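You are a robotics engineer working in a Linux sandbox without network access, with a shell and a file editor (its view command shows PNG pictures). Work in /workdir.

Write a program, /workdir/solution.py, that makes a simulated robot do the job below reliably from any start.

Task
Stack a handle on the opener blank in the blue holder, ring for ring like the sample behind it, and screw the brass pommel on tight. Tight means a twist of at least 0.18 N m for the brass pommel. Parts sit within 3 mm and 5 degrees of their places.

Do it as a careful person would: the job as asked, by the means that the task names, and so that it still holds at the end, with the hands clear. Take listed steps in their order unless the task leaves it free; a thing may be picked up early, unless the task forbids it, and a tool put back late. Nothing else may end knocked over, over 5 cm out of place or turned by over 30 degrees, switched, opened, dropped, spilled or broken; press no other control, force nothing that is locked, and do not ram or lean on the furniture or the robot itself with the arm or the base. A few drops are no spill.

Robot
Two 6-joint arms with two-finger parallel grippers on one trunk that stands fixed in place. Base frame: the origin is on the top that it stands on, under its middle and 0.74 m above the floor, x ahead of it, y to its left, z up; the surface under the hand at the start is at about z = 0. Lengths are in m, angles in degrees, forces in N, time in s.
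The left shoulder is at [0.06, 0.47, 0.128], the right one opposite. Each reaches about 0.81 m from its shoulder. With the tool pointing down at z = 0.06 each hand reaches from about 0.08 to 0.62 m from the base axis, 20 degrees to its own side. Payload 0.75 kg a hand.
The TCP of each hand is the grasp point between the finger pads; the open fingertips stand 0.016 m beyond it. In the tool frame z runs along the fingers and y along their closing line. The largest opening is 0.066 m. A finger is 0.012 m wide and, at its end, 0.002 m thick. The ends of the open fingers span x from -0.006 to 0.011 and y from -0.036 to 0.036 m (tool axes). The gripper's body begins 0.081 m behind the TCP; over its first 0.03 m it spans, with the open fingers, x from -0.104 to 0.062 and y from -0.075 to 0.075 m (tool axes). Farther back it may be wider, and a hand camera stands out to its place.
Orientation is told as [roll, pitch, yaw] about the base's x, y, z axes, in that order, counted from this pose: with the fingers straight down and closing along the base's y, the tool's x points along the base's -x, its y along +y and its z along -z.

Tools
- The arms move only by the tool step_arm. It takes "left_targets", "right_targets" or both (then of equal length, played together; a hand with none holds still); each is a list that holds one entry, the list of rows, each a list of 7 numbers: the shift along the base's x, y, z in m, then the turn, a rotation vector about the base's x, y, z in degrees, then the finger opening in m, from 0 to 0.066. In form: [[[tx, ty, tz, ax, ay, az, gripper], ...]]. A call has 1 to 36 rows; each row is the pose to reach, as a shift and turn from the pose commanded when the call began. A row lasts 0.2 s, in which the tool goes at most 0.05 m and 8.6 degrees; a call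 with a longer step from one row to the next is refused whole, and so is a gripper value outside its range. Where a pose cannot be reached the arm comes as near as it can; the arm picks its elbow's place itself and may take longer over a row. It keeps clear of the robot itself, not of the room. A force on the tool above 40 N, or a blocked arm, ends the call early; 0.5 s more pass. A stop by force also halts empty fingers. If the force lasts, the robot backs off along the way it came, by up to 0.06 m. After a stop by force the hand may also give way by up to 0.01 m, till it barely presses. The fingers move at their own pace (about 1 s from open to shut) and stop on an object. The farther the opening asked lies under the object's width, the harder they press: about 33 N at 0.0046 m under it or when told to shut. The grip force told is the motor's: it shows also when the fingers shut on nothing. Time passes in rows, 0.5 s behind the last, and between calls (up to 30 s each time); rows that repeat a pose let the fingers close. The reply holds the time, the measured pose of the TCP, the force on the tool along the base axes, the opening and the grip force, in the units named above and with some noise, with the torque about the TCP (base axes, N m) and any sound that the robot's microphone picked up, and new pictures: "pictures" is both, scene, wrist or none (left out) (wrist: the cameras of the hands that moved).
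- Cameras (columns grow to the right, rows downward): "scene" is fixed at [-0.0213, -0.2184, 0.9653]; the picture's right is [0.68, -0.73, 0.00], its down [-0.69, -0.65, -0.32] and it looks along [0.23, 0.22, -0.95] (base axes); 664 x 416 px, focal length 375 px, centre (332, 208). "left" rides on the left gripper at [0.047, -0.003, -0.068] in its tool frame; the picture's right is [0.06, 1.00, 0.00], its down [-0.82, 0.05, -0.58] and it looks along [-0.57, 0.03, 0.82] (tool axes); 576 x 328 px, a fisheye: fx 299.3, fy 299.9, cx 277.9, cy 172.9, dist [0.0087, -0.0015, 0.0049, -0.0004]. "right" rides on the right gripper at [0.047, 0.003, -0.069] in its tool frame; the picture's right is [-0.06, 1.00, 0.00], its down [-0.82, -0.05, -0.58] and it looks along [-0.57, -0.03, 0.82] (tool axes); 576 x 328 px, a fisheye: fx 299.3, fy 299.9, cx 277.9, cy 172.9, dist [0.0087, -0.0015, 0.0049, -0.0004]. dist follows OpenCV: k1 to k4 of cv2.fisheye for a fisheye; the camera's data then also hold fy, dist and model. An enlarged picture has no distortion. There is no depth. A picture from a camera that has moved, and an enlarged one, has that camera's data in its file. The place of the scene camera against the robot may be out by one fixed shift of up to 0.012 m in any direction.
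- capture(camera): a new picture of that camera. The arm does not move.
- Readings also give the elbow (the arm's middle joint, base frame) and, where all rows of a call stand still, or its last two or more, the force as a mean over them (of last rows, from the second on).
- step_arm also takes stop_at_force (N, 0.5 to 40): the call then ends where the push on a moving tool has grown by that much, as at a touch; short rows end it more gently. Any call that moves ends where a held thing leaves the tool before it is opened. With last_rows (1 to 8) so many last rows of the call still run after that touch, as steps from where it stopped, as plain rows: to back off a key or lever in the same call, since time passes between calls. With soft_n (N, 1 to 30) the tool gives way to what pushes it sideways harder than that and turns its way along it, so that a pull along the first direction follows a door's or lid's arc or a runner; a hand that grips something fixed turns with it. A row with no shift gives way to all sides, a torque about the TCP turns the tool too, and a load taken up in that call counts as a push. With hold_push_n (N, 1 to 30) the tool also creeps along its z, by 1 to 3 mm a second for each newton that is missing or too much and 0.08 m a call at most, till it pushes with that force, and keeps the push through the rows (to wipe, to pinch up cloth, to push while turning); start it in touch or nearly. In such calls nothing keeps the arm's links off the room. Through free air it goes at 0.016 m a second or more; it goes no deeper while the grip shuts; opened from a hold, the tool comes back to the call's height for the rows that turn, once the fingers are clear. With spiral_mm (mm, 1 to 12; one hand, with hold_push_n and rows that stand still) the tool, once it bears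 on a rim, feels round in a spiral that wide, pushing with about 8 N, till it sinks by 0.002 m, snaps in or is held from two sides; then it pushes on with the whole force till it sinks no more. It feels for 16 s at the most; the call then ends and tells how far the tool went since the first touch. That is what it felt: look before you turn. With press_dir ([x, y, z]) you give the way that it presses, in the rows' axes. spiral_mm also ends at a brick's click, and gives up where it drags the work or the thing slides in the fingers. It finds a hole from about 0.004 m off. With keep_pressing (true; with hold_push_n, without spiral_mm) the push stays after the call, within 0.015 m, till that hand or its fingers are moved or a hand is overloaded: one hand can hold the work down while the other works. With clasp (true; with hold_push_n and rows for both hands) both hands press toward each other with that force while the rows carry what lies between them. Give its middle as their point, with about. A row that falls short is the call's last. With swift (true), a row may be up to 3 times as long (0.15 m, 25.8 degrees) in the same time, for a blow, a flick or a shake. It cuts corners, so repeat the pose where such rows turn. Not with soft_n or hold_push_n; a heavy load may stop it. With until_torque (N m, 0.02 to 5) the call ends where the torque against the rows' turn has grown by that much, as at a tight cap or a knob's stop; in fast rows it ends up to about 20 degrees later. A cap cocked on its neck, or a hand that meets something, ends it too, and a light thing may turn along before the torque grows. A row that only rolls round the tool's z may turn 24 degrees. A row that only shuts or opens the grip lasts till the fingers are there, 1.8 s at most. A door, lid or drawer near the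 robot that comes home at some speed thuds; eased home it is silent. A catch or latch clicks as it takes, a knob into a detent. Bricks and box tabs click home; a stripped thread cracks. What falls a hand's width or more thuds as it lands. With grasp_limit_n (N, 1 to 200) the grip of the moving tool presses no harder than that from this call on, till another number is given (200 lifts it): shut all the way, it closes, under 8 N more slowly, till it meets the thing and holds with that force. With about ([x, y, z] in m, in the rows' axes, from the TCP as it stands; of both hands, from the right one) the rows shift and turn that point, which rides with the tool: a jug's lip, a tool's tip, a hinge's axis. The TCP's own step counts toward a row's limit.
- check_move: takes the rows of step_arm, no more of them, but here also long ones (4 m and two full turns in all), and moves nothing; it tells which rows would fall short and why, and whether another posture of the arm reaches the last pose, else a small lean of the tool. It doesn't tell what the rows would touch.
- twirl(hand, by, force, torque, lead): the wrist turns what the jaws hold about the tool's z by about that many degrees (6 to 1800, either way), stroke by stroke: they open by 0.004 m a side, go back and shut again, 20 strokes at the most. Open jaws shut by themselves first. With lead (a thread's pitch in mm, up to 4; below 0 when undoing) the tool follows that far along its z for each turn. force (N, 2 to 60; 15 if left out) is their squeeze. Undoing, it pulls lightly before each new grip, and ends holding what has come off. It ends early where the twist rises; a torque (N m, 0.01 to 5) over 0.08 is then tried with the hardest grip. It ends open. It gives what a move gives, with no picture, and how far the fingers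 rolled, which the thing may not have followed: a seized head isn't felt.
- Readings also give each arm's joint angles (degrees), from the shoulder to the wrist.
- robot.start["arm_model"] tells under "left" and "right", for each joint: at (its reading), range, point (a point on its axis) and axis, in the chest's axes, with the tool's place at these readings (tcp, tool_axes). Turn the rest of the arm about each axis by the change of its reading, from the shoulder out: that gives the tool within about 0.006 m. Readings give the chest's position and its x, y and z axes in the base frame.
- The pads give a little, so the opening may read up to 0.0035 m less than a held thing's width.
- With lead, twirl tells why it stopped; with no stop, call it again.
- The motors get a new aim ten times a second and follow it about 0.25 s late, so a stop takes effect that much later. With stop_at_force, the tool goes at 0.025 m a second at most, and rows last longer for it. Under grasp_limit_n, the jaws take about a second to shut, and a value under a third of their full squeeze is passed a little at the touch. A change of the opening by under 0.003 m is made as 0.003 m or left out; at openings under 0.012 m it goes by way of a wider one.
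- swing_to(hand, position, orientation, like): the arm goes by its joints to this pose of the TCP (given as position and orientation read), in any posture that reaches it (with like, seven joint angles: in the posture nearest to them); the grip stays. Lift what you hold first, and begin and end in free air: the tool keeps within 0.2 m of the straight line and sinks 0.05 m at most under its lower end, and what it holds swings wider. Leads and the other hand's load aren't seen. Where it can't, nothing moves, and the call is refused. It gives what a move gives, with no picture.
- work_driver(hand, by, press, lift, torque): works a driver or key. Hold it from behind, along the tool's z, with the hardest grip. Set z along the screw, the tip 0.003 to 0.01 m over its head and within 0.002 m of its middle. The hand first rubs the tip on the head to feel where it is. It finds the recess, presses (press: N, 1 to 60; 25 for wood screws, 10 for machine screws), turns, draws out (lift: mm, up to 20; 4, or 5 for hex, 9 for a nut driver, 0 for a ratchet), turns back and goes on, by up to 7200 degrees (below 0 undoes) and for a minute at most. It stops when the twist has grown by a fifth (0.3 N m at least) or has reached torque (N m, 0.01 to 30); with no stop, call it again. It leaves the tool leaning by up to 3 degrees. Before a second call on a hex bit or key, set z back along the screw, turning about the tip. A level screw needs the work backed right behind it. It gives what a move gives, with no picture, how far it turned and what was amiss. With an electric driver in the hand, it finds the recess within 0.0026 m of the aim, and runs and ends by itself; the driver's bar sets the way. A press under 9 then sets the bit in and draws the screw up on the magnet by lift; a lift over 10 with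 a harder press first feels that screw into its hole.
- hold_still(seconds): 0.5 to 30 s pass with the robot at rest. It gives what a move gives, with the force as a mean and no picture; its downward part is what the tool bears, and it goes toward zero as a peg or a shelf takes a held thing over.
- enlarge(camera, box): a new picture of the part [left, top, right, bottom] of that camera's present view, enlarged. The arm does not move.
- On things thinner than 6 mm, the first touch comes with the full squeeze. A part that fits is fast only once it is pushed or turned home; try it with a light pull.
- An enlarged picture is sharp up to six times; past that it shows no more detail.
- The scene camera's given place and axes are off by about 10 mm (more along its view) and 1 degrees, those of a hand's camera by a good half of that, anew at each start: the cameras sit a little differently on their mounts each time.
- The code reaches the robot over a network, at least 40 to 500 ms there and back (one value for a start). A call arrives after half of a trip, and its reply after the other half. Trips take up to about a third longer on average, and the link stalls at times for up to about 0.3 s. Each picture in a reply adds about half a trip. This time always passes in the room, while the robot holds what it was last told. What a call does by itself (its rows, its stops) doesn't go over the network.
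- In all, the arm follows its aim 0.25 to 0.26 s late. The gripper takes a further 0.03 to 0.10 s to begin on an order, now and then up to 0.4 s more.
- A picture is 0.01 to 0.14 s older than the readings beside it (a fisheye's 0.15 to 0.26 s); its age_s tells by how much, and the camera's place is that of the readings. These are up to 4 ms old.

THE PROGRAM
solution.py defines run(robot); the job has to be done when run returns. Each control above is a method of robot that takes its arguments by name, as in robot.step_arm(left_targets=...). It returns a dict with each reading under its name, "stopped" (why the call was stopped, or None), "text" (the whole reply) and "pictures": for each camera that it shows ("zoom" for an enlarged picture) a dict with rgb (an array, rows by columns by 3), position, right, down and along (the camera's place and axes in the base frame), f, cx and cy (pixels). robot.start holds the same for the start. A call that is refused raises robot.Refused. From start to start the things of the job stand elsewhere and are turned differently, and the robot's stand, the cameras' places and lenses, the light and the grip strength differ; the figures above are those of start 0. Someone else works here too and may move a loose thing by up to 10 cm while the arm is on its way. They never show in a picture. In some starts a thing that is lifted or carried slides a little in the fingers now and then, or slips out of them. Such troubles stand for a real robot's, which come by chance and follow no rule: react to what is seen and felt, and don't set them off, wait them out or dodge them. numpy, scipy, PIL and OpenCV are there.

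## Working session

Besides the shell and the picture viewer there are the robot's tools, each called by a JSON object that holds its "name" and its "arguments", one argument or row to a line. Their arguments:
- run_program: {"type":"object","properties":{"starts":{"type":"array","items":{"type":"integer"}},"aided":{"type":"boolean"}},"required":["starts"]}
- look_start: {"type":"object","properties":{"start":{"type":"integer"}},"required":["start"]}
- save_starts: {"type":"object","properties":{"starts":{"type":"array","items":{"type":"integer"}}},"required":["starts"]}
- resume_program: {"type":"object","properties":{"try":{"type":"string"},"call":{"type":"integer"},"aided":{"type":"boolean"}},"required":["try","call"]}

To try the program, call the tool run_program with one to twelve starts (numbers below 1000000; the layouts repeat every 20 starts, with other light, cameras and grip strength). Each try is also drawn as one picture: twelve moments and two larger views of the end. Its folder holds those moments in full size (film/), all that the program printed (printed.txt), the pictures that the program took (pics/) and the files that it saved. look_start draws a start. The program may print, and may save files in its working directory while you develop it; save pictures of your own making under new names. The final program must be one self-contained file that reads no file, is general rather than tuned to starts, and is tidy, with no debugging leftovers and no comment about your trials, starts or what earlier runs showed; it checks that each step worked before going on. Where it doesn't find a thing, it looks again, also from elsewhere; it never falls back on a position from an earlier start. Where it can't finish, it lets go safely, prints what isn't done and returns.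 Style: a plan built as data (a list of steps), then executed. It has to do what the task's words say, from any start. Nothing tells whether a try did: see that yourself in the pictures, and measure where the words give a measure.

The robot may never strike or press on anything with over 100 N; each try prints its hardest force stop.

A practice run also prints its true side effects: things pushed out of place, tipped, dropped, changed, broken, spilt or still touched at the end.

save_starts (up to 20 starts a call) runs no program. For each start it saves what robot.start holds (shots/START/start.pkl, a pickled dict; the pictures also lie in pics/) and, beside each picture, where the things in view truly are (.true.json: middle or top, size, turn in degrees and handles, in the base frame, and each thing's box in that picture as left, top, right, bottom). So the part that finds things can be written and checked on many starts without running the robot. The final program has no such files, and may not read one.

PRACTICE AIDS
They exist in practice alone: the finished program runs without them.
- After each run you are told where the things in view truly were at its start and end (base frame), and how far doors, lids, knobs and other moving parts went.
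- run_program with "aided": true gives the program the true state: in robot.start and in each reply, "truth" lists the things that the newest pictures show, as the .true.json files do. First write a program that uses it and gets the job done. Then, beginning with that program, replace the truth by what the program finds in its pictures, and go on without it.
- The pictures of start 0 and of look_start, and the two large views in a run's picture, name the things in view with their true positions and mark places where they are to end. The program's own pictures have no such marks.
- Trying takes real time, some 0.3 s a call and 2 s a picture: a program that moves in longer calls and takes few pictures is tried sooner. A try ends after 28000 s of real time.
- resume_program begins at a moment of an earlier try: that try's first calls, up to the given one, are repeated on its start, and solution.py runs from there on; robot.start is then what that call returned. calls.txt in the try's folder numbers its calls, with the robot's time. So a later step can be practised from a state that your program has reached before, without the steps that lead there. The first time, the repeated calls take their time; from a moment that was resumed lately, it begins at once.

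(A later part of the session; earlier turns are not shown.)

```bash
cd /workdir; cat src/p5*.py src/p6*.py
```

```text
# ---------------------------------------------------------------- finding things in a picture

WORK_AREA = np.array([(-0.25, -0.6), (0.75, 0.6)])


class Grid:
    """A grid on the table onto which pictures are laid out flat."""

    def __init__(self, area, cell):
        self.low, self.cell = area[0], cell
        self.xs, self.ys = (np.arange(low, high, cell) for low, high in area.T)

    def pixels(self, view, z):
        x, y = np.meshgrid(self.xs, self.ys, indexing="ij")
        return view.project(np.stack([x, y, np.full_like(x, z)], -1))

    def point(self, index, z):
        return np.r_[self.low + self.cell * np.array(index), z]


def find_fixture(view, level, fixture, count=1, near=None):
    """Poses of up to count such fixtures that the picture shows, best first; if a pose is given, only like it."""
    grid, border = Grid(WORK_AREA, 0.004), 36
    tones = tone_of(view.image, level)
    surfaces = np.argmin([misfit(tones, ranges) for ranges in SURFACES.values()], axis=0)
    layers = {}
    for points, names in fixture.pattern:
        wanted = np.isin(surfaces, [list(SURFACES).index(name) for name in names]).astype(np.float32)
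        for z in np.unique(points[:, 2]):
            pixels = grid.pixels(view, z)
            layer = view.sample(pixels, wanted)[..., 0] * view.shows(pixels)
            layers[names, z] = np.pad(cv2.GaussianBlur(layer, (0, 0), 0.8), border)
    yaws = np.radians(np.arange(0, fixture.symmetry_deg, 6 if fixture.symmetry_deg < 360 else 10))
    if near is not None:
        yaws = np.radians(heading(near[1][:, 0]) + np.arange(-42, 43, 6))
    rows, columns = len(grid.xs), len(grid.ys)
    scores = np.ones((len(yaws), rows, columns), np.float32)
    for score, yaw in zip(scores, yaws):
        for points, names in fixture.pattern:
            cells = np.round(points @ turn(UP * yaw).T / grid.cell).astype(int) + border
            score *= sum(layers[names, z][i:i + rows, j:j + columns]
                         for (i, j, _), z in zip(cells, points[:, 2])) / len(points)
    if near is not None:
        scores *= np.hypot(grid.xs[:, None] - near[0][0], grid.ys - near[0][1]) < 0.12
    found = []
    while len(found) < count and scores.max() > fixture.least_score:
        k, i, j = np.unravel_index(scores.argmax(), scores.shape)
        found.append(standing(*grid.point((i, j), 0)[:2], yaws[k]))
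        scores[:, max(0, i - 30):i + 30, max(0, j - 30):j + 30] = 0
    return found


# ---------------------------------------------------------------- the arm

class Setback(Exception):
    """A step went wrong in a way that another attempt may mend."""


class Halt(Setback):
    """A move ended early, or without its load."""


class Impasse(Setback):
    """Further attempts would be in vain."""


WIDE_OPEN = 0.066
FINGERTIP = 0.0158
COMFORT = np.radians([(-165, 165), (-95, 64), (23, 168), (-150, 150), (10, 121), (-165, 165)])


def finger_section(back):
    """A finger's extent this far behind its tip: least x, most x and thickness."""
    return -0.0016 - 0.113 * back, 0.0092 + 0.197 * back, 0.002 + 0.42 * back


def finger_points(gap, side):
    points = []
    for back in (0, 0.006, 0.014, 0.024, 0.036, 0.05, 0.066):
        low, high, thick = finger_section(back)
        points.append(lattice(np.linspace(low, high, 3), side * (gap / 2 + np.array([0, thick])), [FINGERTIP - back]))
    return np.vstack(points)


def finger_outline(gap):
    lines = []
    for side in (-1, 1):
        near, far = (np.array([x, side * gap / 2, FINGERTIP]) for x in finger_section(0)[1::-1])
        lines += [segment(near, near + [0.0059, side * 0.0133, -0.03], 0.0015), segment(near, far, 0.001),
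                  segment(far, far + [-0.0034, 0, -0.03], 0.0015)]
    return lambda eye: join(lines)


# Balls (x, y, z, radius) in the tool's frame round the rail, the cameras and the wrist.
GRIPPER_BALLS = np.array(
    [(x, y, -0.1, 0.024) for x in (-0.012, 0.012) for y in np.linspace(-0.056, 0.056, 5)]
    + [(0.048, 0, -0.078, 0.018), (0.045, 0, -0.1, 0.02), (-0.05, 0, -0.108, 0.03), (-0.08, 0, -0.108, 0.03),
       (-0.095, 0, -0.135, 0.032), (-0.05, 0, -0.15, 0.032)]
    + [(0, 0, z, 0.043) for z in (-0.14, -0.17, -0.2)])


class Arm:
    """One arm with its camera. It learns how far it truly stands from its readings."""

    # Joint offsets, shoulder shift, link lengths, and the camera's shift and turn.
    ERROR_SPREAD = np.r_[np.radians([1.5] * 6), [0.003] * 3, [0.002] * 2, [0.0005] * 3, np.radians([0.3] * 3)]

    def __init__(self, robot, side):
        self.robot, self.side = robot, side
        model = robot.start["arm_model"][side]
        self.told = self.linkage = Linkage.from_model(model, np.array(robot.start["chest position"]))
        axes, points = np.array(model["axis"])[JOINTS], np.array(model["point"])[JOINTS]
        self.senses = np.sign([axes[0, 2], 1, 1, axes[3] @ (points[4] - points[2]), 1, axes[5] @ model["tool_axes"][2]])
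        self.opening = WIDE_OPEN
        self.load = None
        self.drift = np.zeros(3)
        self.rod_drift = None
        self.knocks = 0
        self.read(robot.start)
        self.aim = self.told.forward(self.q)
        self.lens = View(robot.start["pictures"][side])
        self.level = table_level(self.lens)
        self.mount = self.seat = compose(invert(self.told.forward(self.q)), self.lens.pose)
        self.home = self.told.inverse((self.told.shoulder + [0.22, 0, 0.18], TOOL_DOWN))

    def read(self, reply):
        q = np.radians(reply[f"{self.side}_joint angles"])[JOINTS] * self.senses
        rest = reply[f"{self.side}_position"] - self.told.forward(q)[0]
        self.q = q + np.linalg.pinv(self.told.jacobian(q, ORIGIN[0])[:3]) @ rest
        self.gap = reply[f"{self.side}_finger_gap"]
        self.twist = -float(reply[f"{self.side}_wrist_torque"] @ self.told.forward(self.q)[1][:, 2])

    def with_errors(self, errors):
        told = self.told
        return (replace(told, offsets=errors[:6], shoulder=told.shoulder + errors[6:9],
                        upper=told.upper + errors[9], fore=told.fore + errors[10]),
                nudged(self.seat, errors[11:]))

    def seat_camera(self, view):
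        """Find the camera's true place on the gripper from the open fingers in its picture."""
        view.pose, fingers = self.mount, finger_outline(self.gap)
        starts = [view.align(fingers, shifted(ORIGIN, depth * self.mount[1][:, 2]), 0.018)[0]
                  for depth in np.arange(-0.016, 0.017, 0.004)]
        best = best_of(view.fit(fingers, pose, [0.01] * 3 + [0.005] * 3) for pose in starts)
        if best.support < 0.5:
            return False
        self.mount = self.seat = compose(invert(best.pose), self.mount)
        return True

    @property
    def tool(self):
        return self.linkage.forward(self.q)

    @property
    def camera(self):
        return compose(self.tool, self.mount)

    @property
    def parked(self):
        return np.abs(self.q - self.home).max() < np.radians(12)

    def bearing(self, point):
        return heading(point - self.linkage.shoulder)

    @staticmethod
    def can_take(q):
        return ((q > COMFORT[:, 0]) & (q < COMFORT[:, 1])).all(-1)

    def body(self, q, gap, load=None):
        """Balls that make up the arm at these joint angles: their centres and radii."""
        fingers = np.vstack([finger_points(gap, side) for side in (-1, 1)])
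        balls = np.vstack([np.c_[fingers, np.zeros(len(fingers))], GRIPPER_BALLS,
                           *([] if load is None else [np.r_[load.pose[0], 0.016]])])
        elbow, wrist, axes = self.linkage.frames(np.atleast_2d(q))
        hand = wrist[:, None] + (balls[:, :3] + self.linkage.hand * UP) @ axes.transpose(0, 2, 1)
        links = elbow[:, None] + np.linspace(0, 0.8, 5)[:, None] * (wrist - elbow)[:, None]
        return np.concatenate([hand, links], 1), np.r_[balls[:, 3], [0.05] * 5]

    def look(self, point, half_width):
        """An enlarged picture round a point, this many camera pixels to each side."""
        self.lens.pose = self.camera
        centre = np.clip(self.lens.project(point), half_width, self.lens.size - half_width)
        box = [int(edge) for edge in (*(centre - half_width), *(centre + half_width))]
        return self.view(self.robot.enlarge(camera=self.side, box=box)["pictures"]["zoom"])

    def view(self, picture):
        view = View(picture, self.camera)
        for side in (-1, 1):
            view.cover(place(self.tool, finger_points(self.gap, side)[:36]), 0)
        return view

    def trail(self, q):
        """How far beyond each joint its aim has to lie to move it down, and up, against weight and friction."""
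        _, wrist, axes = self.told.frames(q)
        out = np.array([np.cos(q[0]), np.sin(q[0]), 0])
        hand = self.told.hand * axes[:, 2] @ out
        reach = (wrist - self.told.shoulder) @ out + hand / 2
        sag = [0, 0.18 - 3.2 * reach, -0.33, 0, 0.03 - 2.2 * hand, 0]
        slack = [0.14, 0.31 + 1.62 * reach, 0.45, 0.12, 0.2 + 0.7 * abs(hand), 0.13]
        return np.radians(sag + np.outer((-1, 1), slack))

    def anchor(self):
        """Give the arm a known aim, at which it stays where it is."""
        aim = self.told.forward(self.q + self.trail(self.q).mean(0))
        angles = Rotation.from_matrix(aim[1] @ TOOL_DOWN).as_euler("xyz", degrees=True)
        like = np.insert(np.degrees(self.q * self.senses), 2, 0)
        self.aim = self.told.forward(self.q)
        with suppress(self.robot.Refused):
            reply = self.robot.swing_to(hand=self.side, position=aim[0].tolist(), orientation=angles.tolist(),
                                        like=like.tolist())
            self.read(reply)
            self.aim = self.told.forward(self.q) if reply["stopped"] else aim

    def send(self, rows, **limits):
        """Play rows of shifts and turns that count from the present aim."""
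        targets = [[*map(float, row[:3]), *map(float, np.degrees(row[3:])), self.opening] for row in rows]
        reply = self.robot.step_arm(**{f"{self.side}_targets": [targets]}, **limits)
        self.aim = nudged(self.aim, rows[-1])
        self.read(reply)
        if reply["stopped"]:
            self.anchor()
            self.knocks += "force" in reply["stopped"]
            raise (Halt if self.knocks < 6 else Impasse)(reply["stopped"])
        if self.load is not None and self.gap < 0.02:
            raise Halt(f"the {self.load.kind} has left the fingers")

    def play(self, path, hold=0, insist=0.0):
        """Go through these joint angles, a row each; a joint that stuck gets up to insist more of a lead."""
        path = [*path, *[path[-1]] * hold]
        q, lead = self.q, self.told.inverse(self.aim) - self.q
        while path:
            rows = [np.zeros(6)]
            while path and len(rows) < 32 and norm(rows[-1][3:]) < 2.5:
                target = path.pop(0)
                down, up = self.trail(target)
                down, up = lead.clip(down - insist, down), lead.clip(up, up + insist)
                q, lead = target, np.clip(lead + (target - q) * (up - down) / np.radians(0.08), down, up)
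                row = difference(self.told.forward(q + lead), self.aim)
                step = row - rows[-1]
                pieces = int(max(norm(step[:3]) / 0.048, norm(step[3:]) / np.radians(8.3))) + 1
                rows += list(np.linspace(rows[-1], row, pieces + 1)[1:])
            self.send(rows[1:])

    def roll(self, angle, pace_deg, **limits):
        """Turn the last joint alone, by at most this much a row."""
        count = int(np.degrees(abs(angle)) / pace_deg) + 1
        self.send(np.linspace(np.zeros(6), np.r_[0, 0, 0, angle * self.aim[1][:, 2]], count + 1)[1:], **limits)

    def paced(self, dense, step):
        """Joint angles a row apart along a closely given way, easing off at both ends."""
        positions, axes = self.linkage.forward(dense)
        turns = np.linalg.norm(turn_of(axes[1:] @ axes[:-1].transpose(0, 2, 1)), axis=1)
        shifts = np.linalg.norm(np.diff(positions, axis=0), axis=1)
        effort = np.max([shifts, turns / 3.1, np.abs(np.diff(dense, axis=0)).max(1) / 3.75], axis=0) / step
        clock = np.r_[0, np.cumsum(effort + 1e-9)]
        paces = np.r_[0.5, np.ones(max(0, int(np.ceil(clock[-1] - 1.3)))), 0.55, 0.25]
        times = np.cumsum(paces) / paces.sum() * clock[-1]
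        return np.stack([np.interp(times, clock, joint) for joint in dense.T], 1)

    def slide(self, *goals, step=0.012):
        """Take the tool through these poses in straight lines."""
        poses = [nudged(start, share * difference(goal, start))
                 for start, goal in zip([self.tool, *goals], goals) for share in np.linspace(0, 1, 9)]
        self.play(self.paced(np.array([self.linkage.inverse(pose) for pose in poses]), step))

    def steer(self, goal, point):
        """A short step that puts a point of the tool right; it spares the stiff shoulder a small turn."""
        change = self.linkage.inverse(goal) - self.q
        lead = self.told.inverse(self.aim) - self.q - self.trail(self.q).mean(0)
        if abs(change[1]) < np.radians(0.8 if change[1] * lead[1] <= 0 else 0.15):
            weight = np.array([1, 1, 0.5, 0.04, 0.04, 0.04])
            slope = self.linkage.jacobian(self.q, point) * weight[:, None] * [1, 0, 1, 1, 1, 1]
            wanted = np.r_[place(goal, point) - place(self.tool, point), turn_of(goal[1] @ self.tool[1].T)]
            change = np.linalg.lstsq(slope, wanted * weight, rcond=None)[0]
        self.play([self.q + change], insist=np.radians(0.25))

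    def miss(self, goal, point):
        return place(self.tool, point) - place(goal, point)

    def settle(self, goal, point, sideways, upward):
        """Steer until a point of the tool is this near its goal; tell whether it is."""
        for attempt in range(7):
            miss, lenience = self.miss(goal, point), 1 + 0.15 * attempt
            if norm(miss[:2]) < sideways * lenience and abs(miss[2]) < upward * lenience:
                return True
            if attempt < 6:
                self.steer(goal, point)
        return False

    def jaws(self, opening):
        self.opening = opening
        self.send([np.zeros(6)])

    def lifted(self, q, height):
        """The nearest joint angles with the tool at least this high."""
        position, axes = self.linkage.forward(q)
        if position[2] >= height:
            return q
        inward = unit((self.linkage.shoulder - position) * [1, 1, 0])
        for back in np.arange(0, 0.15, 0.015):
            raised = self.linkage.inverse((np.r_[position[:2], height] + back * inward, axes))
            if raised[2] > np.radians(32):
                break
        return raised if self.can_take(raised) else q
```

```bash
cd /workdir; cat src/p7*.py
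```

```text
# ---------------------------------------------------------------- what stands on the table

UPRIGHT_SPREAD, FREE_SPREAD = [0.01, 0.01, 0.004, 0.01, 0.01, 0.001], [0.01] * 3 + [0.2] * 3
# The robot's mast leans back: how far ahead it reaches, up to which height.
MAST_STEPS = ((0.025, 0.19), (-0.005, 0.26), (-0.03, 1))


@dataclass(eq=False)
class Part:
    """A ring or the pommel: its middle and axis, how badly each kind would explain it, and whether it has moved."""
    kind: str
    pose: tuple
    doubt: dict = field(default_factory=dict)
    strayed: bool = False

    @property
    def axis(self):
        return self.pose[1][:, 2]

    @property
    def level(self):
        return (self.axis[2] if self.kind == POMMEL else abs(self.axis[2])) > 0.995

    @property
    def half_height(self):
        upright = abs(self.axis[2])
        return HEIGHT[self.kind] / 2 * upright + RADIUS * np.sqrt(max(0, 1 - upright ** 2))

    @property
    def top(self):
        return self.pose[0][2] + self.half_height


def block(pose, half_x, half_y, top, rounding=0.0, forward=0.0):
    """An obstacle that stands on the table: a box with rounded corners."""
    x, y, _ = place(pose, [forward, 0, 0])
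    return x, y, np.radians(heading(pose[1][:, 0])), half_x - rounding, half_y - rounding, rounding, top


def post(point, radius, top):
    return block(standing(*point[:2]), radius, radius, top, radius)


def corners(pose, half_x, half_y, top, forward=0.0):
    return place(pose, lattice((forward - half_x, forward + half_x), (-half_y, half_y), (0, top)))


class Bench:
    """All that is known of the things on the table."""

    def __init__(self, shoulders):
        self.shoulders = shoulders
        self.boards, self.parts, self.stacked = [], [], []
        self.holder = self.sample = None

    @property
    def tip(self):
        return self.holder[0] + ROD_TOP * UP

    @property
    def stack_top(self):
        return SHOULDER_TOP + sum(HEIGHT[kind] for kind in self.stacked)

    @property
    def stock(self):
        return [*self.stacked, *(part.kind for part in self.parts)]

    def parts_of(self, kind):
        return [part for part in self.parts if part.kind == kind]

    def note(self, part):
        """Add a part that was seen, together with what earlier looks at that place showed."""
        for known in [known for known in self.parts if norm((known.pose[0] - part.pose[0])[:2]) < 0.022]:
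            self.parts.remove(known)
            least = min(known.doubt.values())
            part.doubt = {kind: doubt + 0.7 * min(known.doubt[kind] - least, 12) for kind, doubt in part.doubt.items()}
        part.kind = min(part.doubt, key=part.doubt.get)
        self.parts.append(part)

    def supports(self, point, within):
        """Heights at which a part near this point may rest."""
        heights = set()
        for board in self.boards:
            local = place(invert(board), point)
            inside = BOARD_HALF - np.abs(local[:2]).max()
            if np.linalg.norm((PEGS - local)[:, :2], axis=1).min() < within:
                heights.add(PEDESTAL_TOP)
            if inside > -within:
                heights.add(BOARD_TOP)
            if inside > within:
                return sorted(heights)
        return sorted(heights | {0.0})

    def on_board(self, point):
        return 0.0 not in self.supports(point, 0.002)

    def resting_height(self, kind, centre):
        """The height nearest this one at which the middle of a level part may be."""
        heights = np.array(self.supports(centre, 0.006)) + HEIGHT[kind] / 2
        return heights[np.abs(heights - centre[2]).argmin()]

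    def obstacles(self, without=None):
        solids = [block(ORIGIN, 5, 5, 0), post(ORIGIN[0], 0.05, 0.11)]
        solids += [block(ORIGIN, 0.15, 0.028, top, 0.028, front - 0.15) for front, top in MAST_STEPS]
        for shoulder in self.shoulders:
            foot = standing(*shoulder[:2])
            solids += [block(foot, 0.16, 0.105, 0.03, 0.06, -0.055), post(shoulder, 0.075, 0.16)]
        for board in self.boards:
            solids.append(block(board, BOARD_HALF, BOARD_HALF, BOARD_TOP))
            solids += [post(peg, 0.007, 0.021) for peg in place(board, PEGS)
                       if without is None or norm((peg - without.pose[0])[:2]) > 0.004]
        if self.holder is not None:
            solids += [block(self.holder, 0.03, 0.05, 0.01), block(self.holder, 0.015, 0.031, 0.03),
                       block(self.holder, 0.006, 0.022, 0.066), post(self.tip, RADIUS + 0.001, self.stack_top),
                       post(self.tip, 0.004, ROD_TOP)]
        if self.sample is not None:
            solids += [block(self.sample, 0.037, 0.05, 0.032), post(self.sample[0], 0.022, 0.203),
                       block(self.sample, 0.004, 0.04, 0.225, forward=0.032), block(self.sample, 1, 2, 2, forward=1.27)]
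        for part in self.parts:
            if part is not without:
                solids.append(post(part.pose[0], RADIUS if part.level else 0.016, part.top))
        return np.array(solids)

    def cover(self, view, farthest=9.0):
        """Mark what the tall things within this depth hide in a picture."""
        boxes = [corners(ORIGIN, 0.045, 0.045, 0.06),
                 *(corners(standing(*shoulder[:2]), 0.1, 0.1, 0.04) for shoulder in self.shoulders)]
        if self.holder is not None:
            boxes.append(corners(self.holder, 0.016, 0.018, self.stack_top + 0.003))
        if self.sample is not None:
            boxes += [corners(self.sample, 0.036, 0.05, 0.03), corners(self.sample, 0.024, 0.04, 0.225, 0.01)]
        for box in boxes:
            view.cover(box, 2, farthest)


def clearance(body, obstacles):
    """The least distance between each set of balls and the obstacles."""
    centres, radii = body
    least = np.full(len(centres), 0.1)
    low, high = centres.min((0, 1)), centres.max((0, 1))
    for x, y, yaw, half_x, half_y, rounding, top in obstacles:
        span = np.hypot(half_x, half_y) + rounding + 0.08
        if top < low[2] - 0.08 or (np.array([x, y]) < low[:2] - span).any() or (np.array([x, y]) > high[:2] + span).any():
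            continue
        dx, dy = centres[..., 0] - x, centres[..., 1] - y
        along = np.abs(dx * np.cos(yaw) + dy * np.sin(yaw)) - half_x
        across = np.abs(dy * np.cos(yaw) - dx * np.sin(yaw)) - half_y
        distance = beyond(beyond(along, across) - rounding, centres[..., 2] - top) - radii
        least = np.minimum(least, distance.min(1))
    return least


def beyond(a, b):
    """Signed distance from a corner, given the signed distances from its two faces."""
    return np.hypot(np.maximum(a, 0), np.maximum(b, 0)) + np.minimum(np.maximum(a, b), 0)


class Overhead:
    """A picture laid out flat round a point, a millimetre to the cell."""
    OFFSETS = np.stack(np.meshgrid(*[np.arange(-22, 23)] * 2, indexing="ij"), -1).astype(np.float32)
    DISTANCE = np.linalg.norm(OFFSETS, axis=2)

    def __init__(self, view, level, point, within):
        self.grid, self.z = Grid(np.array([point[:2] - within, point[:2] + within]), 0.001), point[2]
        pixels = self.grid.pixels(view, self.z)
        self.image = view.sample(pixels, cv2.GaussianBlur(view.image, (0, 0), max(0.3, 0.0004 * view.scale(point))))
        self.shown, self.tones = view.shows(pixels), tone_of(self.image, level)

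    def mean(self, image, low, high):
        """At each cell, an image's mean between these distances from it."""
        band = np.float32((self.DISTANCE > low) & (self.DISTANCE < high))
        return cv2.filter2D(np.float32(image), -1, band / band.sum(), borderType=cv2.BORDER_CONSTANT)

    def roundness(self):
        grain = edge_grain(self.image, 0.9) * self.shown[..., None]
        band = np.exp(-0.5 * (self.DISTANCE - 12.7) ** 2)
        stamp = doubled(unit(self.OFFSETS[..., ::-1])) * band[..., None] / band.sum()
        return sum(cv2.filter2D(grain[..., k], -1, stamp[..., k], borderType=cv2.BORDER_CONSTANT) for k in (0, 1))

    def peaks(self, score, least):
        spots = []
        while score.max() > least:
            i, j = np.unravel_index(score.argmax(), score.shape)
            spots.append(self.grid.point((i, j), self.z))
            cv2.circle(score, (int(j), int(i)), 21, 0, -1)
        return spots

    def spot_parts(self):
        """Places that show something round and of the colour of a part's face."""
        table, wood = (misfit(self.tones, SURFACES[name]) for name in ("table", "wood"))
        colour = 0
        for kind in HEIGHT:
            ground = np.minimum(9, table if kind == SLEEVE else np.minimum(table, wood + 1))
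            member = self.shown * (0.5 + 0.5 * np.tanh((ground - misfit(self.tones, FACES[kind])) / 2))
            apart = 1 - 0.55 * self.mean(member + ~self.shown, 16, 22)
            if kind == SLEEVE:
                apart = 0.25 + 0.75 * self.mean(self.shown & (table < wood), 16, 22)
            colour = np.maximum(colour, self.mean(member, 4.5, 10.5) * apart)
        return self.peaks(colour + self.roundness(), 0.85)

    def spot_colour(self, kind):
        """Places that show a patch of this kind's colour and of about its size, the likeliest first."""
        ground = np.min([misfit(self.tones, ranges) for ranges in (GROUNDS[:-1] if kind == SLEEVE else GROUNDS)], axis=0)
        member = self.shown & (misfit(self.tones, PATCHES[kind]) < np.minimum(4, ground - 0.5))
        return self.peaks(self.mean(member, -1, 11) - 2 * self.mean(member, 17, 22), 0.2)


def tone_at(view, level, pose, points):
    """The middling tone of those of these points of a body that the picture shows."""
    pixels = view.project(place(pose, points))
    shown = view.shows(pixels)
    return tone_of(np.median(view.sample(pixels)[shown if shown.any() else ~shown], axis=0), level)


def face_tone(view, level, pose, z):
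    return tone_at(view, level, pose, np.vstack([circle(radius, z) for radius in (0.0065, 0.0085, 0.0105)]))


def colour_doubt(view, level, kind, pose):
    """How unlike this kind's the face, the hole and the flank of a part at this pose look."""
    height, eye = HEIGHT[kind], place(invert(pose), view.pose[0])
    domed = kind == POMMEL and eye[2] > 0
    top = np.sign(eye[2]) * height * (0.35 if domed else 0.5)
    face = face_tone(view, level, pose, top)
    if kind == POMMEL and unit(eye)[2] < -0.5:
        return 2 + min(misfit(face, POMMEL_BASE), 25)
    hole = min(tone_at(view, level, pose, circle(radius, top))[2] for radius in (0.0015, 0.0022, 0.0028, 0.0034))
    shade = (-0.25, 9) if domed else (-9, -0.8) if height > 0.01 else (-9, 9 if "black" in kind else -0.25)
    wall = np.vstack([circle(RADIUS, share * height) for share in (-0.2, 0, 0.2)])
    flank = tone_at(view, level, pose, wall[wall[:, :2] @ unit(eye[:2]) > 0.7 * RADIUS])
    slant, scale = abs(unit(eye)[2]), view.scale(pose[0])
    faces, flanks = (FACES[kind], FLANKS[kind]) if abs(pose[1][2, 2]) > 0.95 else [ANY_SIDE[kind]] * 2
    return (min(1, 2 * slant) * (min(misfit(face, faces), 25) + min((outside(hole - face[2], *shade) / 0.1) ** 2, 9))
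            + min(1, np.sqrt(1 - slant ** 2) * height * scale / 4) ** 2 * min(misfit(flank, flanks), 16))


def on_sight(view, point, z):
    """The point at height z that lies in line with this one in the picture."""
    sight = point - view.pose[0]
    return view.pose[0] + sight * (z - view.pose[0][2]) / sight[2]


def edges_of(kind, view):
    """The view in which a part of this kind stands out best."""
    return view.yellowness if kind == POMMEL else view


def fit_doubt(view, level, kind, fit):
    return colour_doubt(view, level, kind, fit.pose) + 30 * (0.82 - fit.support) + 30 * (fit.seen < 0.6)


def identify(view, level, spot, bench):
    """Fit each likely kind of part, standing level on what is there, to a spot; return the best, or None."""
    face = face_tone(view, level, (spot, np.eye(3)), 0)
    fits, doubt = {}, dict.fromkeys(HEIGHT, 40.0)
    for kind in sorted(HEIGHT, key=lambda kind: misfit(face, FACES[kind]))[:5]:
        edges, outline, height = edges_of(kind, view), part_outline(kind), HEIGHT[kind]
        starts = []
        for support in (0.0, BOARD_TOP, PEDESTAL_TOP):
            middle = on_sight(view, spot, support + height - (0.007 if kind == POMMEL else 0)) * [1, 1, 0]
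            if support in bench.supports(middle, 0.008):
                starts.append(edges.align(outline, (middle + (support + height / 2) * UP, np.eye(3)), 0.005))
        if starts and misfit(face, FACES[kind]) < 25:
            pose = max(starts, key=lambda start: start[1])[0]
            fits[kind] = edges.fit(outline, pose, [0.01, 0.01, 0.003, 0.02, 0.02, 0.001])
            afloat = outside(fits[kind].pose[0][2] - pose[0][2], -0.005, 0.005)
            doubt[kind] = fit_doubt(view, level, kind, fits[kind]) + min(6, 1500 * afloat)
    kind = min(doubt, key=doubt.get)
    return Part(kind, (fits[kind].pose[0], np.eye(3)), doubt) if doubt[kind] < 13 else None


def upturned(view, kind, centre):
    """The fit of a pommel that stands on its dome near this place, or None."""
    if kind != POMMEL:
        return None
    fit = best_of(view.yellowness.fits_near(part_outline(kind), (centre, TOOL_DOWN), UPRIGHT_SPREAD, 0.008))
    return fit if fit.support > 0.6 else None


def find_any_way_up(view, level, kind, centre, within):
    """A part of this kind near this place, however it lies, or None; it lies level unless its edges say otherwise."""
    edges, outline = edges_of(kind, view), part_outline(kind)
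    cones = [(0, 1), (21, 8), (43, 10), (66, 12), (90, 16)] + [(115, 12), (145, 8), (180, 1)] * (kind == POMMEL)
    starts = [edges.align(outline, (centre, turn(UP * 2 * np.pi * k / count) @ turn([0, np.radians(tilt), 0])), within)
              for tilt, count in cones for k in range(count)]
    fits = [edges.fit(outline, pose, FREE_SPREAD) for pose, _ in sorted(starts, key=lambda start: -start[1])[:6]]
    fit = min(fits, key=lambda fit: fit_doubt(view, level, kind, fit))
    axis = fit.pose[1][:, 2]
    axis = axis if kind == POMMEL or axis[2] > 0 else -axis
    over = upturned(view, kind, fit.pose[0])
    flat = over or best_of(edges.fits_near(outline, (fit.pose[0], np.eye(3)), UPRIGHT_SPREAD, 0.004))
    up = -UP if over else UP
    if flat.support > fit.support - 0.09 or degrees_between(axis, up) < 7 or over and axis[2] > 0:
        fit, axis = flat, up
    doubt = fit_doubt(view, level, kind, fit)
    if fit.support < 0.55 or fit.weaker_half < 0.38 or doubt > 20:
        return None
    return Part(kind, (fit.pose[0], swing(UP, axis)), {**dict.fromkeys(HEIGHT, 40.0), kind: doubt})


def find_stray(view, level, kind, point, *others):
    """A part of this kind, however it lies, at a patch of its colour near a point or at another place; or None."""
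    spots = [spot for spot in Overhead(view, level, point, 0.055).spot_colour(kind) if norm(spot - point) < 0.03]
    parts = (find_any_way_up(view, level, kind, start, 0.008) for start in (*spots[:2], *others))
    return min(filter(None, parts), key=lambda part: part.doubt[kind], default=None)


def confirm_level(view, part):
    """The pose of a part that a close picture shows lying level, or None."""
    edges, outline = edges_of(part.kind, view), part_outline(part.kind)
    fit = best_of(edges.fits_near(outline, part.pose, UPRIGHT_SPREAD, 0.003, (0.005, -0.005)))
    free = edges.fit(outline, fit.pose, FREE_SPREAD)
    enough = 0.7 if part.kind == POMMEL else 0.55
    if fit.support < enough or degrees_between(free.pose[1][:, 2], UP) > 7 or upturned(view, part.kind, fit.pose[0]):
        return None
    return fit.pose[0], np.eye(3)


def has_face_of(view, level, kind, pose, rivals=()):
    """Whether the top of a part at this pose has this kind's colour, shaded or not, rather than a rival kind's."""
    face = face_tone(view, level, pose, HEIGHT[kind] * (0.35 if kind == POMMEL else 0.5))
    return (min(misfit(face + [0, 0, shadow], FACES[kind]) for shadow in (0, 0.25, 0.5)) < 30
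            and all(misfit(face, FACES[kind]) <= misfit(face, FACES[rival]) for rival in rivals))


def tops_stack(view, level, kind, bench, drift=0):
    """Whether the picture shows one more ring, of this kind, lying on the stack."""
    middle = bench.holder[0] + drift + (bench.stack_top + HEIGHT[kind] / 2) * UP
    fit = best_of(view.fits_near(part_outline(kind), (middle, np.eye(3)), UPRIGHT_SPREAD, 0.008))
    miss = fit.pose[0] - middle
    return (fit.support > 0.62 and norm(miss[:2]) < 0.008 and abs(miss[2]) < 0.0045
            and has_face_of(view, level, kind, fit.pose, bench.stacked[-1:] if HEIGHT[kind] < 0.006 else ()))


def unrolled(view, pose, heights):
    """The front of an upright handle, laid out flat: a row of colours for each of these heights."""
    eye = place(invert(pose), view.pose[0])
    angle, z = np.meshgrid(np.arctan2(eye[1], eye[0]) + np.linspace(-0.8, 0.8, 25), heights)
    return view.sample(view.project(place(pose, np.stack([RADIUS * np.cos(angle), RADIUS * np.sin(angle), z], -1))))


def unlikeness(colours, kind):
    """How unlike the flank of this kind of part each of these colours is."""
    tones, usual = tone_of(colours + 25, 0), tone_of(np.add(STACKED_COLOURS[kind], 25), 0)
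    hue, saturation, brightness = (tones - usual).T
    hue = 2 * np.sin(np.radians(hue) / 2) * np.sqrt(tones[:, 1] * usual[1])
    return np.log1p((hue / 0.07) ** 2 + (saturation / 0.14) ** 2 + (brightness / (0.55 if kind in METALS else 0.25)) ** 2)


def readings_of(front, heights):
    """The likely ways to read a handle's front by its colours and seams: doubts, and kinds from the bottom up."""
    unlike = {kind: unlikeness(np.median(front, axis=1), kind) for kind in HEIGHT}
    change = np.median(np.linalg.norm(np.gradient(np.log(front + 15), axis=0), axis=2), axis=1)
    seamless = 15 * np.clip(1.25 - cv2.dilate(change, np.ones(3)).ravel() / 0.06, 0, 1)
    broken = np.clip(change / 0.05 - 1, 0, 2)
    begun = [{(): ((z - SHOULDER_TOP - 0.001) / 0.0012) ** 2} if z < SHOULDER_TOP + 0.005 else {} for z in heights]
    for row, z in enumerate(heights):
        for kinds, (kind, height) in product(sorted(begun[row], key=begun[row].get)[:2], HEIGHT.items()):
            rows, read = round(height / (heights[1] - heights[0])), (*kinds, kind)
            doubt = begun[row][kinds] + seamless[row] * bool(kinds)
            if kind == POMMEL and abs(z - ROD_TOP + 0.008) < 0.0055:
                yield doubt + 20 * unlike[kind][row + 3:row + 20].mean() + broken[row + 4:row + 16].sum(), read
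            elif kind != POMMEL and row + rows + 1 < len(heights):
                doubt += rows * unlike[kind][row + 2:row + rows - 3].mean() + broken[row + 4:row + rows - 4].sum()
                for slip in (-1, 0, 1):
                    ends = begun[row + rows + slip]
                    ends[read] = min(ends.get(read, np.inf), doubt + 3 * abs(slip))


def read_handle(view, pose, stock):
    """The kinds of a finished handle's parts from the bottom up, most likely from this stock; None in doubt."""
    heights = np.arange(SHOULDER_TOP - 0.004, ROD_TOP + 0.012, 0.0005)
    gains = TABLE_COLOUR / np.median(table_pixels(view), axis=0).clip(1)
    front = unrolled(view, pose, heights) * gains ** 0.7 * gains[1] ** 0.3
    readings = sorted((doubt + 5 * sum((Counter(kinds) - Counter(stock)).values()), kinds)
                      for light in (0.8, 1, 1.25, 1.55) for doubt, kinds in readings_of(light * front, heights))
    doubt, kinds = readings[0]
    rival = next(other for other, read in readings if read != kinds)
    return kinds if doubt < min(230, rival - 4) else None
```

```bash
cd /workdir; cat src/p8*.py
```

```text
# ---------------------------------------------------------------- looking round

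@dataclass
class Sighting:
    """A fixture's pose in a hand camera's frame, with the weight of its six coordinates."""
    arm: Arm
    q: np.ndarray
    fixture: Fixture
    relative: tuple
    weight: np.ndarray


class Survey:
    """Moves the arms clear of what is known, looks, and keeps the bench and the arms' errors up to date."""

    def __init__(self, robot):
        self.robot = robot
        self.arms = [Arm(robot, side) for side in ("left", "right")]
        self.bench = Bench([arm.told.shoulder for arm in self.arms])
        self.scene_level = table_level(View(robot.start["pictures"]["scene"]))
        self.sightings = []
        self.last_seen = {}
        self.vain_searches = 0
        self.errors = np.zeros((2, len(Arm.ERROR_SPREAD)))

    def ways(self, arm, goal):
        """Rows of joint angles that lead to a goal: the short ways first, then those that swerve to the front."""
        heights = (0, 0.08, 0.14, 0.2, 0.255, 0.29) if self.sightings else (0.3,)
        ends = [np.unique([arm.lifted(q, height) for height in heights], axis=0) for q in (arm.q, goal)]
        for swerve in (0, 0.25, 0.5):
            ways = []
            for first, last in product(*ends):
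                middle = (first + last) / 2
                middle[0] -= swerve * np.sign(middle[0])
                bends = [arm.q, first, middle, last, goal]
                ways.append(arm.paced(np.vstack([np.linspace(a, b, 20) for a, b in zip(bends, bends[1:])]), 0.04))
            yield from sorted(ways, key=len)

    def travel(self, arm, goal, opening=None, hold=1):
        """Take an arm to these joint angles by the shortest way that clears everything."""
        for other in self.arms:
            if other is not arm and goal is not arm.home:
                self.park(other)
        arm.opening = arm.opening if opening is None else opening
        obstacles, gap = self.bench.obstacles(), max(arm.gap, arm.opening)
        best = None
        for way in self.ways(arm, goal):
            fine = np.vstack([arm.q, *(np.linspace(a, b, 4)[1:] for a, b in zip([arm.q, *way], way))])
            room = clearance(arm.body(fine, gap, arm.load), obstacles)
            gone = np.r_[0, np.cumsum(np.linalg.norm(np.diff(arm.linkage.forward(fine)[0], axis=0), axis=1))]
            wanted = np.minimum(room[0] + 0.15 * gone, room[-1] + 0.15 * (gone[-1] - gone)).clip(max=0.025)
            lack = (wanted - room).max()
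            if best is None or lack < best[0]:
                best = lack, way
            if lack < 0.002:
                break
        if best[0] > 0.015:
            raise Setback(f"the {arm.side} arm has no free way")
        arm.play(best[1], hold)
        if np.abs(arm.q - goal).max() > np.radians(12):
            raise Setback(f"the {arm.side} arm fell short of its goal")

    def park(self, arm):
        if not arm.parked:
            self.travel(arm, arm.home, hold=0)

    def viewpoint(self, arm, point, distance, yaws, tilts=(0, -10, 10, 20, 30)):
        """Joint angles that show a point above the open fingertips, or None."""
        obstacles = self.bench.obstacles()
        sight = arm.mount[0] + distance * arm.mount[1] @ unit(np.array([0, -0.17, 1]))
        for yaw, tilt in product(yaws, tilts):
            axes = attitude(yaw, tilt)
            q = arm.linkage.inverse((point - axes @ sight, axes))
            if arm.can_take(q) and clearance(arm.body(q, WIDE_OPEN), obstacles)[0] > 0.035:
                return q
        return None

    def nearest_arms(self, point):
        return sorted(self.arms, key=lambda arm: norm(point - arm.told.shoulder))

    def overlook(self, arm, point, distance=0.38, turned=0, half_width=160):
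        """A wide picture of a point from above, or None where the arm can't show it."""
        yaws = arm.bearing(point) + turned + np.array([0, 20, -20, 45, -45])
        q = self.viewpoint(arm, point, distance, yaws)
        if q is None:
            return None
        self.travel(arm, q, WIDE_OPEN, hold=2)
        return arm.look(point, half_width)

    def overlook_with_any(self, point, *way):
        """The nearest arm that can show a point from above and its picture, or None twice."""
        views = ((arm, self.overlook(arm, point, *way)) for arm in self.nearest_arms(point))
        return next((pair for pair in views if pair[1] is not None), (None, None))

    def scene(self):
        for arm in self.arms:
            self.park(arm)
        return View(self.robot.capture(camera="scene")["pictures"]["scene"])

    def sight(self, arm, view, fixture, near):
        """Find a fixture in a hand's picture, and from it the arm's errors and the picture's pose; or None."""
        poses = find_fixture(view, arm.level, fixture, near=near)
        if not poses:
            return None
        sight = unit(poses[0][0] - view.pose[0])
        starts = [view.align(fixture.outline, nudged(poses[0], np.r_[depth * sight, 0, 0, yaw]), 0.012)
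                  for depth, yaw in product((-0.016, -0.008, 0, 0.008, 0.016), (-0.05, 0, 0.05))]
        fit = best_of(view.fit(fixture.outline, pose, [0.01] * 3 + [0.04] * 3)
                      for pose, _ in sorted(starts, key=lambda start: -start[1])[:3])
        if fit.support < 0.35 or fit.seen < 0.5:
            return None
        lever = np.eye(6)
        lever[:3, 3:] = np.cross(np.eye(3), fit.pose[0] - view.pose[0]).T
        spread = (np.linalg.inv(0.1 * fit.information + np.eye(6))
                  + lever @ np.diag(np.square([0.0007] * 3 + [0.002] * 3)) @ lever.T)
        if fixture is not HOLDER:
            spread += np.diag([1, 1, 0, 0, 0, 1])
        relative = compose(invert(view.pose), fit.pose)
        self.sightings.append(Sighting(arm, arm.q, fixture, relative, np.linalg.cholesky(np.linalg.inv(spread)).T))
        self.calibrate()
        position, axes = compose(arm.camera, relative)
        pose = standing(*position[:2], np.radians(heading(axes[:, 0])))
        view.pose = compose(pose, invert(relative))
        return pose

    def calibrate(self):
        """Choose the arms' errors so that all fixtures stand level on the table and the holder in one place."""
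        def residuals(flat):
            errors = flat.reshape(self.errors.shape)
            models = {arm: arm.with_errors(own * Arm.ERROR_SPREAD) for arm, own in zip(self.arms, errors)}
            poses = [compose(compose(models[s.arm][0].forward(s.q), models[s.arm][1]), s.relative) for s in self.sightings]
            holders = [pose for pose, s in zip(poses, self.sightings) if s.fixture is HOLDER]
            rows = [flat]
            for pose, s in zip(poses, self.sightings):
                same = holders if s.fixture is HOLDER else [pose]
                x, y, _ = np.mean([other[0] for other in same], axis=0)
                facing = sum(other[1][:, 0] * np.sign(other[1][:, 0] @ pose[1][:, 0]) for other in same)
                rows.append(s.weight @ difference(pose, standing(x, y, np.radians(heading(facing)))))
            return np.concatenate(rows)

        solution = least_squares(residuals, self.errors.ravel(), loss="soft_l1", f_scale=2.5, max_nfev=8, ftol=1e-3)
        self.errors = solution.x.reshape(self.errors.shape)
        for arm, own in zip(self.arms, self.errors):
            arm.linkage, arm.mount = arm.with_errors(own * Arm.ERROR_SPREAD)

    def sweep(self, first):
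        """Wide pictures from either hand: of these points, then of the whole table."""
        others = [np.array([x, y, 0]) for x, y in product((0.25, 0.42, 0.1), (0, 0.22, -0.22))]
        views = (self.overlook_with_any(point, 0.42) for point in [*first, *others])
        return ((arm, view) for arm, view in views if view is not None)

    def seat_cameras(self):
        for arm in self.arms:
            if not arm.seat_camera(View(self.robot.start["pictures"][arm.side])):
                self.travel(arm, arm.lifted(arm.home + [0.4 * np.sign(-arm.told.shoulder[1]), 0, 0, 0, 0, 0], 0.3), WIDE_OPEN, 2)
                if not arm.seat_camera(View(self.robot.capture(camera=arm.side)["pictures"][arm.side])):
                    raise Setback(f"the {arm.side} camera doesn't show its fingers")
            arm.anchor()

    def find_fixtures(self):
        """Place the boards, the holder and the sample roughly."""
        bench, samples = self.bench, []

        def search(view, level):
            for pose in find_fixture(view, level, BOARD, 2):
                if len(bench.boards) < 2 and all(norm(pose[0] - board[0]) > 0.15 for board in bench.boards):
                    bench.boards.append(pose)
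            bench.holder = bench.holder or next(iter(find_fixture(view, level, HOLDER)), None)
            if bench.sample is None:
                samples.extend(find_fixture(view, level, SAMPLE, 3))
                behind = (pose for pose in samples if bench.holder and place(invert(pose), bench.holder[0])[0] < -0.08)
                bench.sample = next(behind, None)
            return len(bench.boards) == 2 and bench.holder is not None and bench.sample is not None

        if search(self.scene(), self.scene_level):
            return
        between = [np.mean([board[0] for board in bench.boards], axis=0)] if bench.boards else []
        if not any(search(view, arm.level) for arm, view in self.sweep(between)):
            raise Setback("the boards, the holder and the sample aren't all to be seen")

    def note_parts(self, arm, view, point):
        """Bring the list of the parts that lie level up to date with a hand's picture; return it laid out flat."""
        bench, within = self.bench, 0.2
        bench.cover(view)
        earlier, overhead = list(bench.parts), Overhead(view, arm.level, np.r_[point[:2], 0.021], within)
        for spot in overhead.spot_parts():
            part = identify(view, arm.level, spot, bench)
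            if part is not None:
                part.pose = on_sight(view, part.pose[0], bench.resting_height(part.kind, part.pose[0])), part.pose[1]
                bench.note(part)
        for part in [part for part in earlier if part in bench.parts]:
            round_it = view.project(part.pose[0] + lattice((-0.018, 0.018), (-0.018, 0.018), [0]))
            if view.shows(round_it).all() and np.abs(part.pose[0] - point)[:2].max() < within - 0.015:
                bench.parts.remove(part)
        return overhead

    def look_round(self, point, distance, turned, kind):
        """Look anew at what is round a point; return the spots that have a kind's colour."""
        bench = self.bench
        arm, view = self.overlook_with_any(point, distance, turned)
        if view is None:
            return []
        for index, board in enumerate(bench.boards):
            if norm(board[0] - point) < 0.12:
                bench.boards[index] = self.sight(arm, view, BOARD, board) or board
        spots = [on_sight(view, spot, 0.01 + BOARD_TOP * bench.on_board(spot))
                 for spot in self.note_parts(arm, view, point).spot_colour(kind)]
        return [spot for spot in spots if norm(spot - point) < 0.17 and not (kind == SLEEVE and bench.on_board(spot))]

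    def look_closer(self, spot, kind):
        """See whether a part of this kind lies at a spot, whichever way up, and if so note it."""
        arm, view = self.overlook_with_any(spot, 0.17, 0, 80)
        if view is not None:
            self.bench.cover(view)
            part = find_stray(view, arm.level, kind, spot)
            if part is not None and part.doubt[kind] < 12:
                self.bench.parts = [other for other in self.bench.parts if norm(other.pose[0] - part.pose[0]) > 0.01]
                self.bench.parts.append(part)

    def search(self, kind, thorough):
        """Look for one more part of a kind: round where one last was and, if thorough, all over the table."""
        bench = self.bench
        centre = self.last_seen.pop(kind, bench.holder[0]) * [1, 1, 0]
        looks = [(centre, 0.3, -30), (centre, 0.4, 40), (centre, 0.4, -80)]
        if thorough:
            places = [board[0] for board in bench.boards] + list(lattice((0.08, 0.26, 0.44), (-0.3, -0.1, 0.1, 0.3), [0]))
            looks += [(point, 0.38, 0) for point in sorted(places, key=lambda point: norm(point - centre))]
        known = [part.pose[0] for part in bench.parts_of(kind)]
        checked = [] if self.vain_searches else [part.pose[0] for part in bench.parts]

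        def among(point, points, within):
            return any(norm((point - other)[:2]) < within for other in points)

        def found():
            for part in bench.parts_of(kind):
                part.strayed = not among(part.pose[0], known, 0.022)
            return any(part.strayed for part in bench.parts_of(kind))

        for look in looks:
            for spot in [spot for spot in self.look_round(*look, kind) if not among(spot, checked, 0.014)][:3]:
                if not found():
                    checked.append(spot)
                    self.look_closer(spot, kind)
            if found():
                return

    def survey_board(self, index, arm, distance, turned):
        board = self.bench.boards[index]
        view = self.overlook(arm, board[0], distance, turned)
        pose = view and self.sight(arm, view, BOARD, board)
        if pose is None:
            return False
        self.bench.boards[index], arm.level = pose, table_level(view)
        self.note_parts(arm, view, pose[0])
        return True

    def survey_holder(self, arm, turned):
        bench = self.bench
        view = self.overlook(arm, bench.holder[0], 0.38, turned, 70)
        pose = view and self.sight(arm, view, HOLDER, bench.holder)
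        if pose is None:
            return False
        bench.holder = pose
        return True

    def survey_with(self, side):
        """Show an arm its board from two sides, and the holder."""
        arm = next(arm for arm in self.arms if arm.side == side)
        index = int(np.argmin([norm(board[0] - arm.told.shoulder) for board in self.bench.boards]))
        for look, ways in ((lambda way: self.survey_board(index, arm, *way), [(0.38, -35), (0.42, 0), (0.38, 60)]),
                           (lambda way: self.survey_holder(arm, way), [0, 50, -50]),
                           (lambda way: self.survey_board(index, arm, *way), [(0.29, 35), (0.35, 35), (0.38, -60)])):
            if not any(map(look, ways)):
                raise Setback(f"the {side} hand's camera doesn't find its board or the holder")

    def face(self, foot, yaw_for, distance=0.26):
        """An arm and its picture of the upright handle at this place, or None twice."""
        middle = foot + 0.125 * UP
        for arm in self.nearest_arms(middle):
            q = self.viewpoint(arm, middle, distance, yaw_for(arm) + np.array([0, 15, -15, 30, -30]), (30, 20, 10))
            if q is not None:
                self.travel(arm, q, WIDE_OPEN, hold=2)
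                return arm, arm.look(middle, 145)
        return None, None
```

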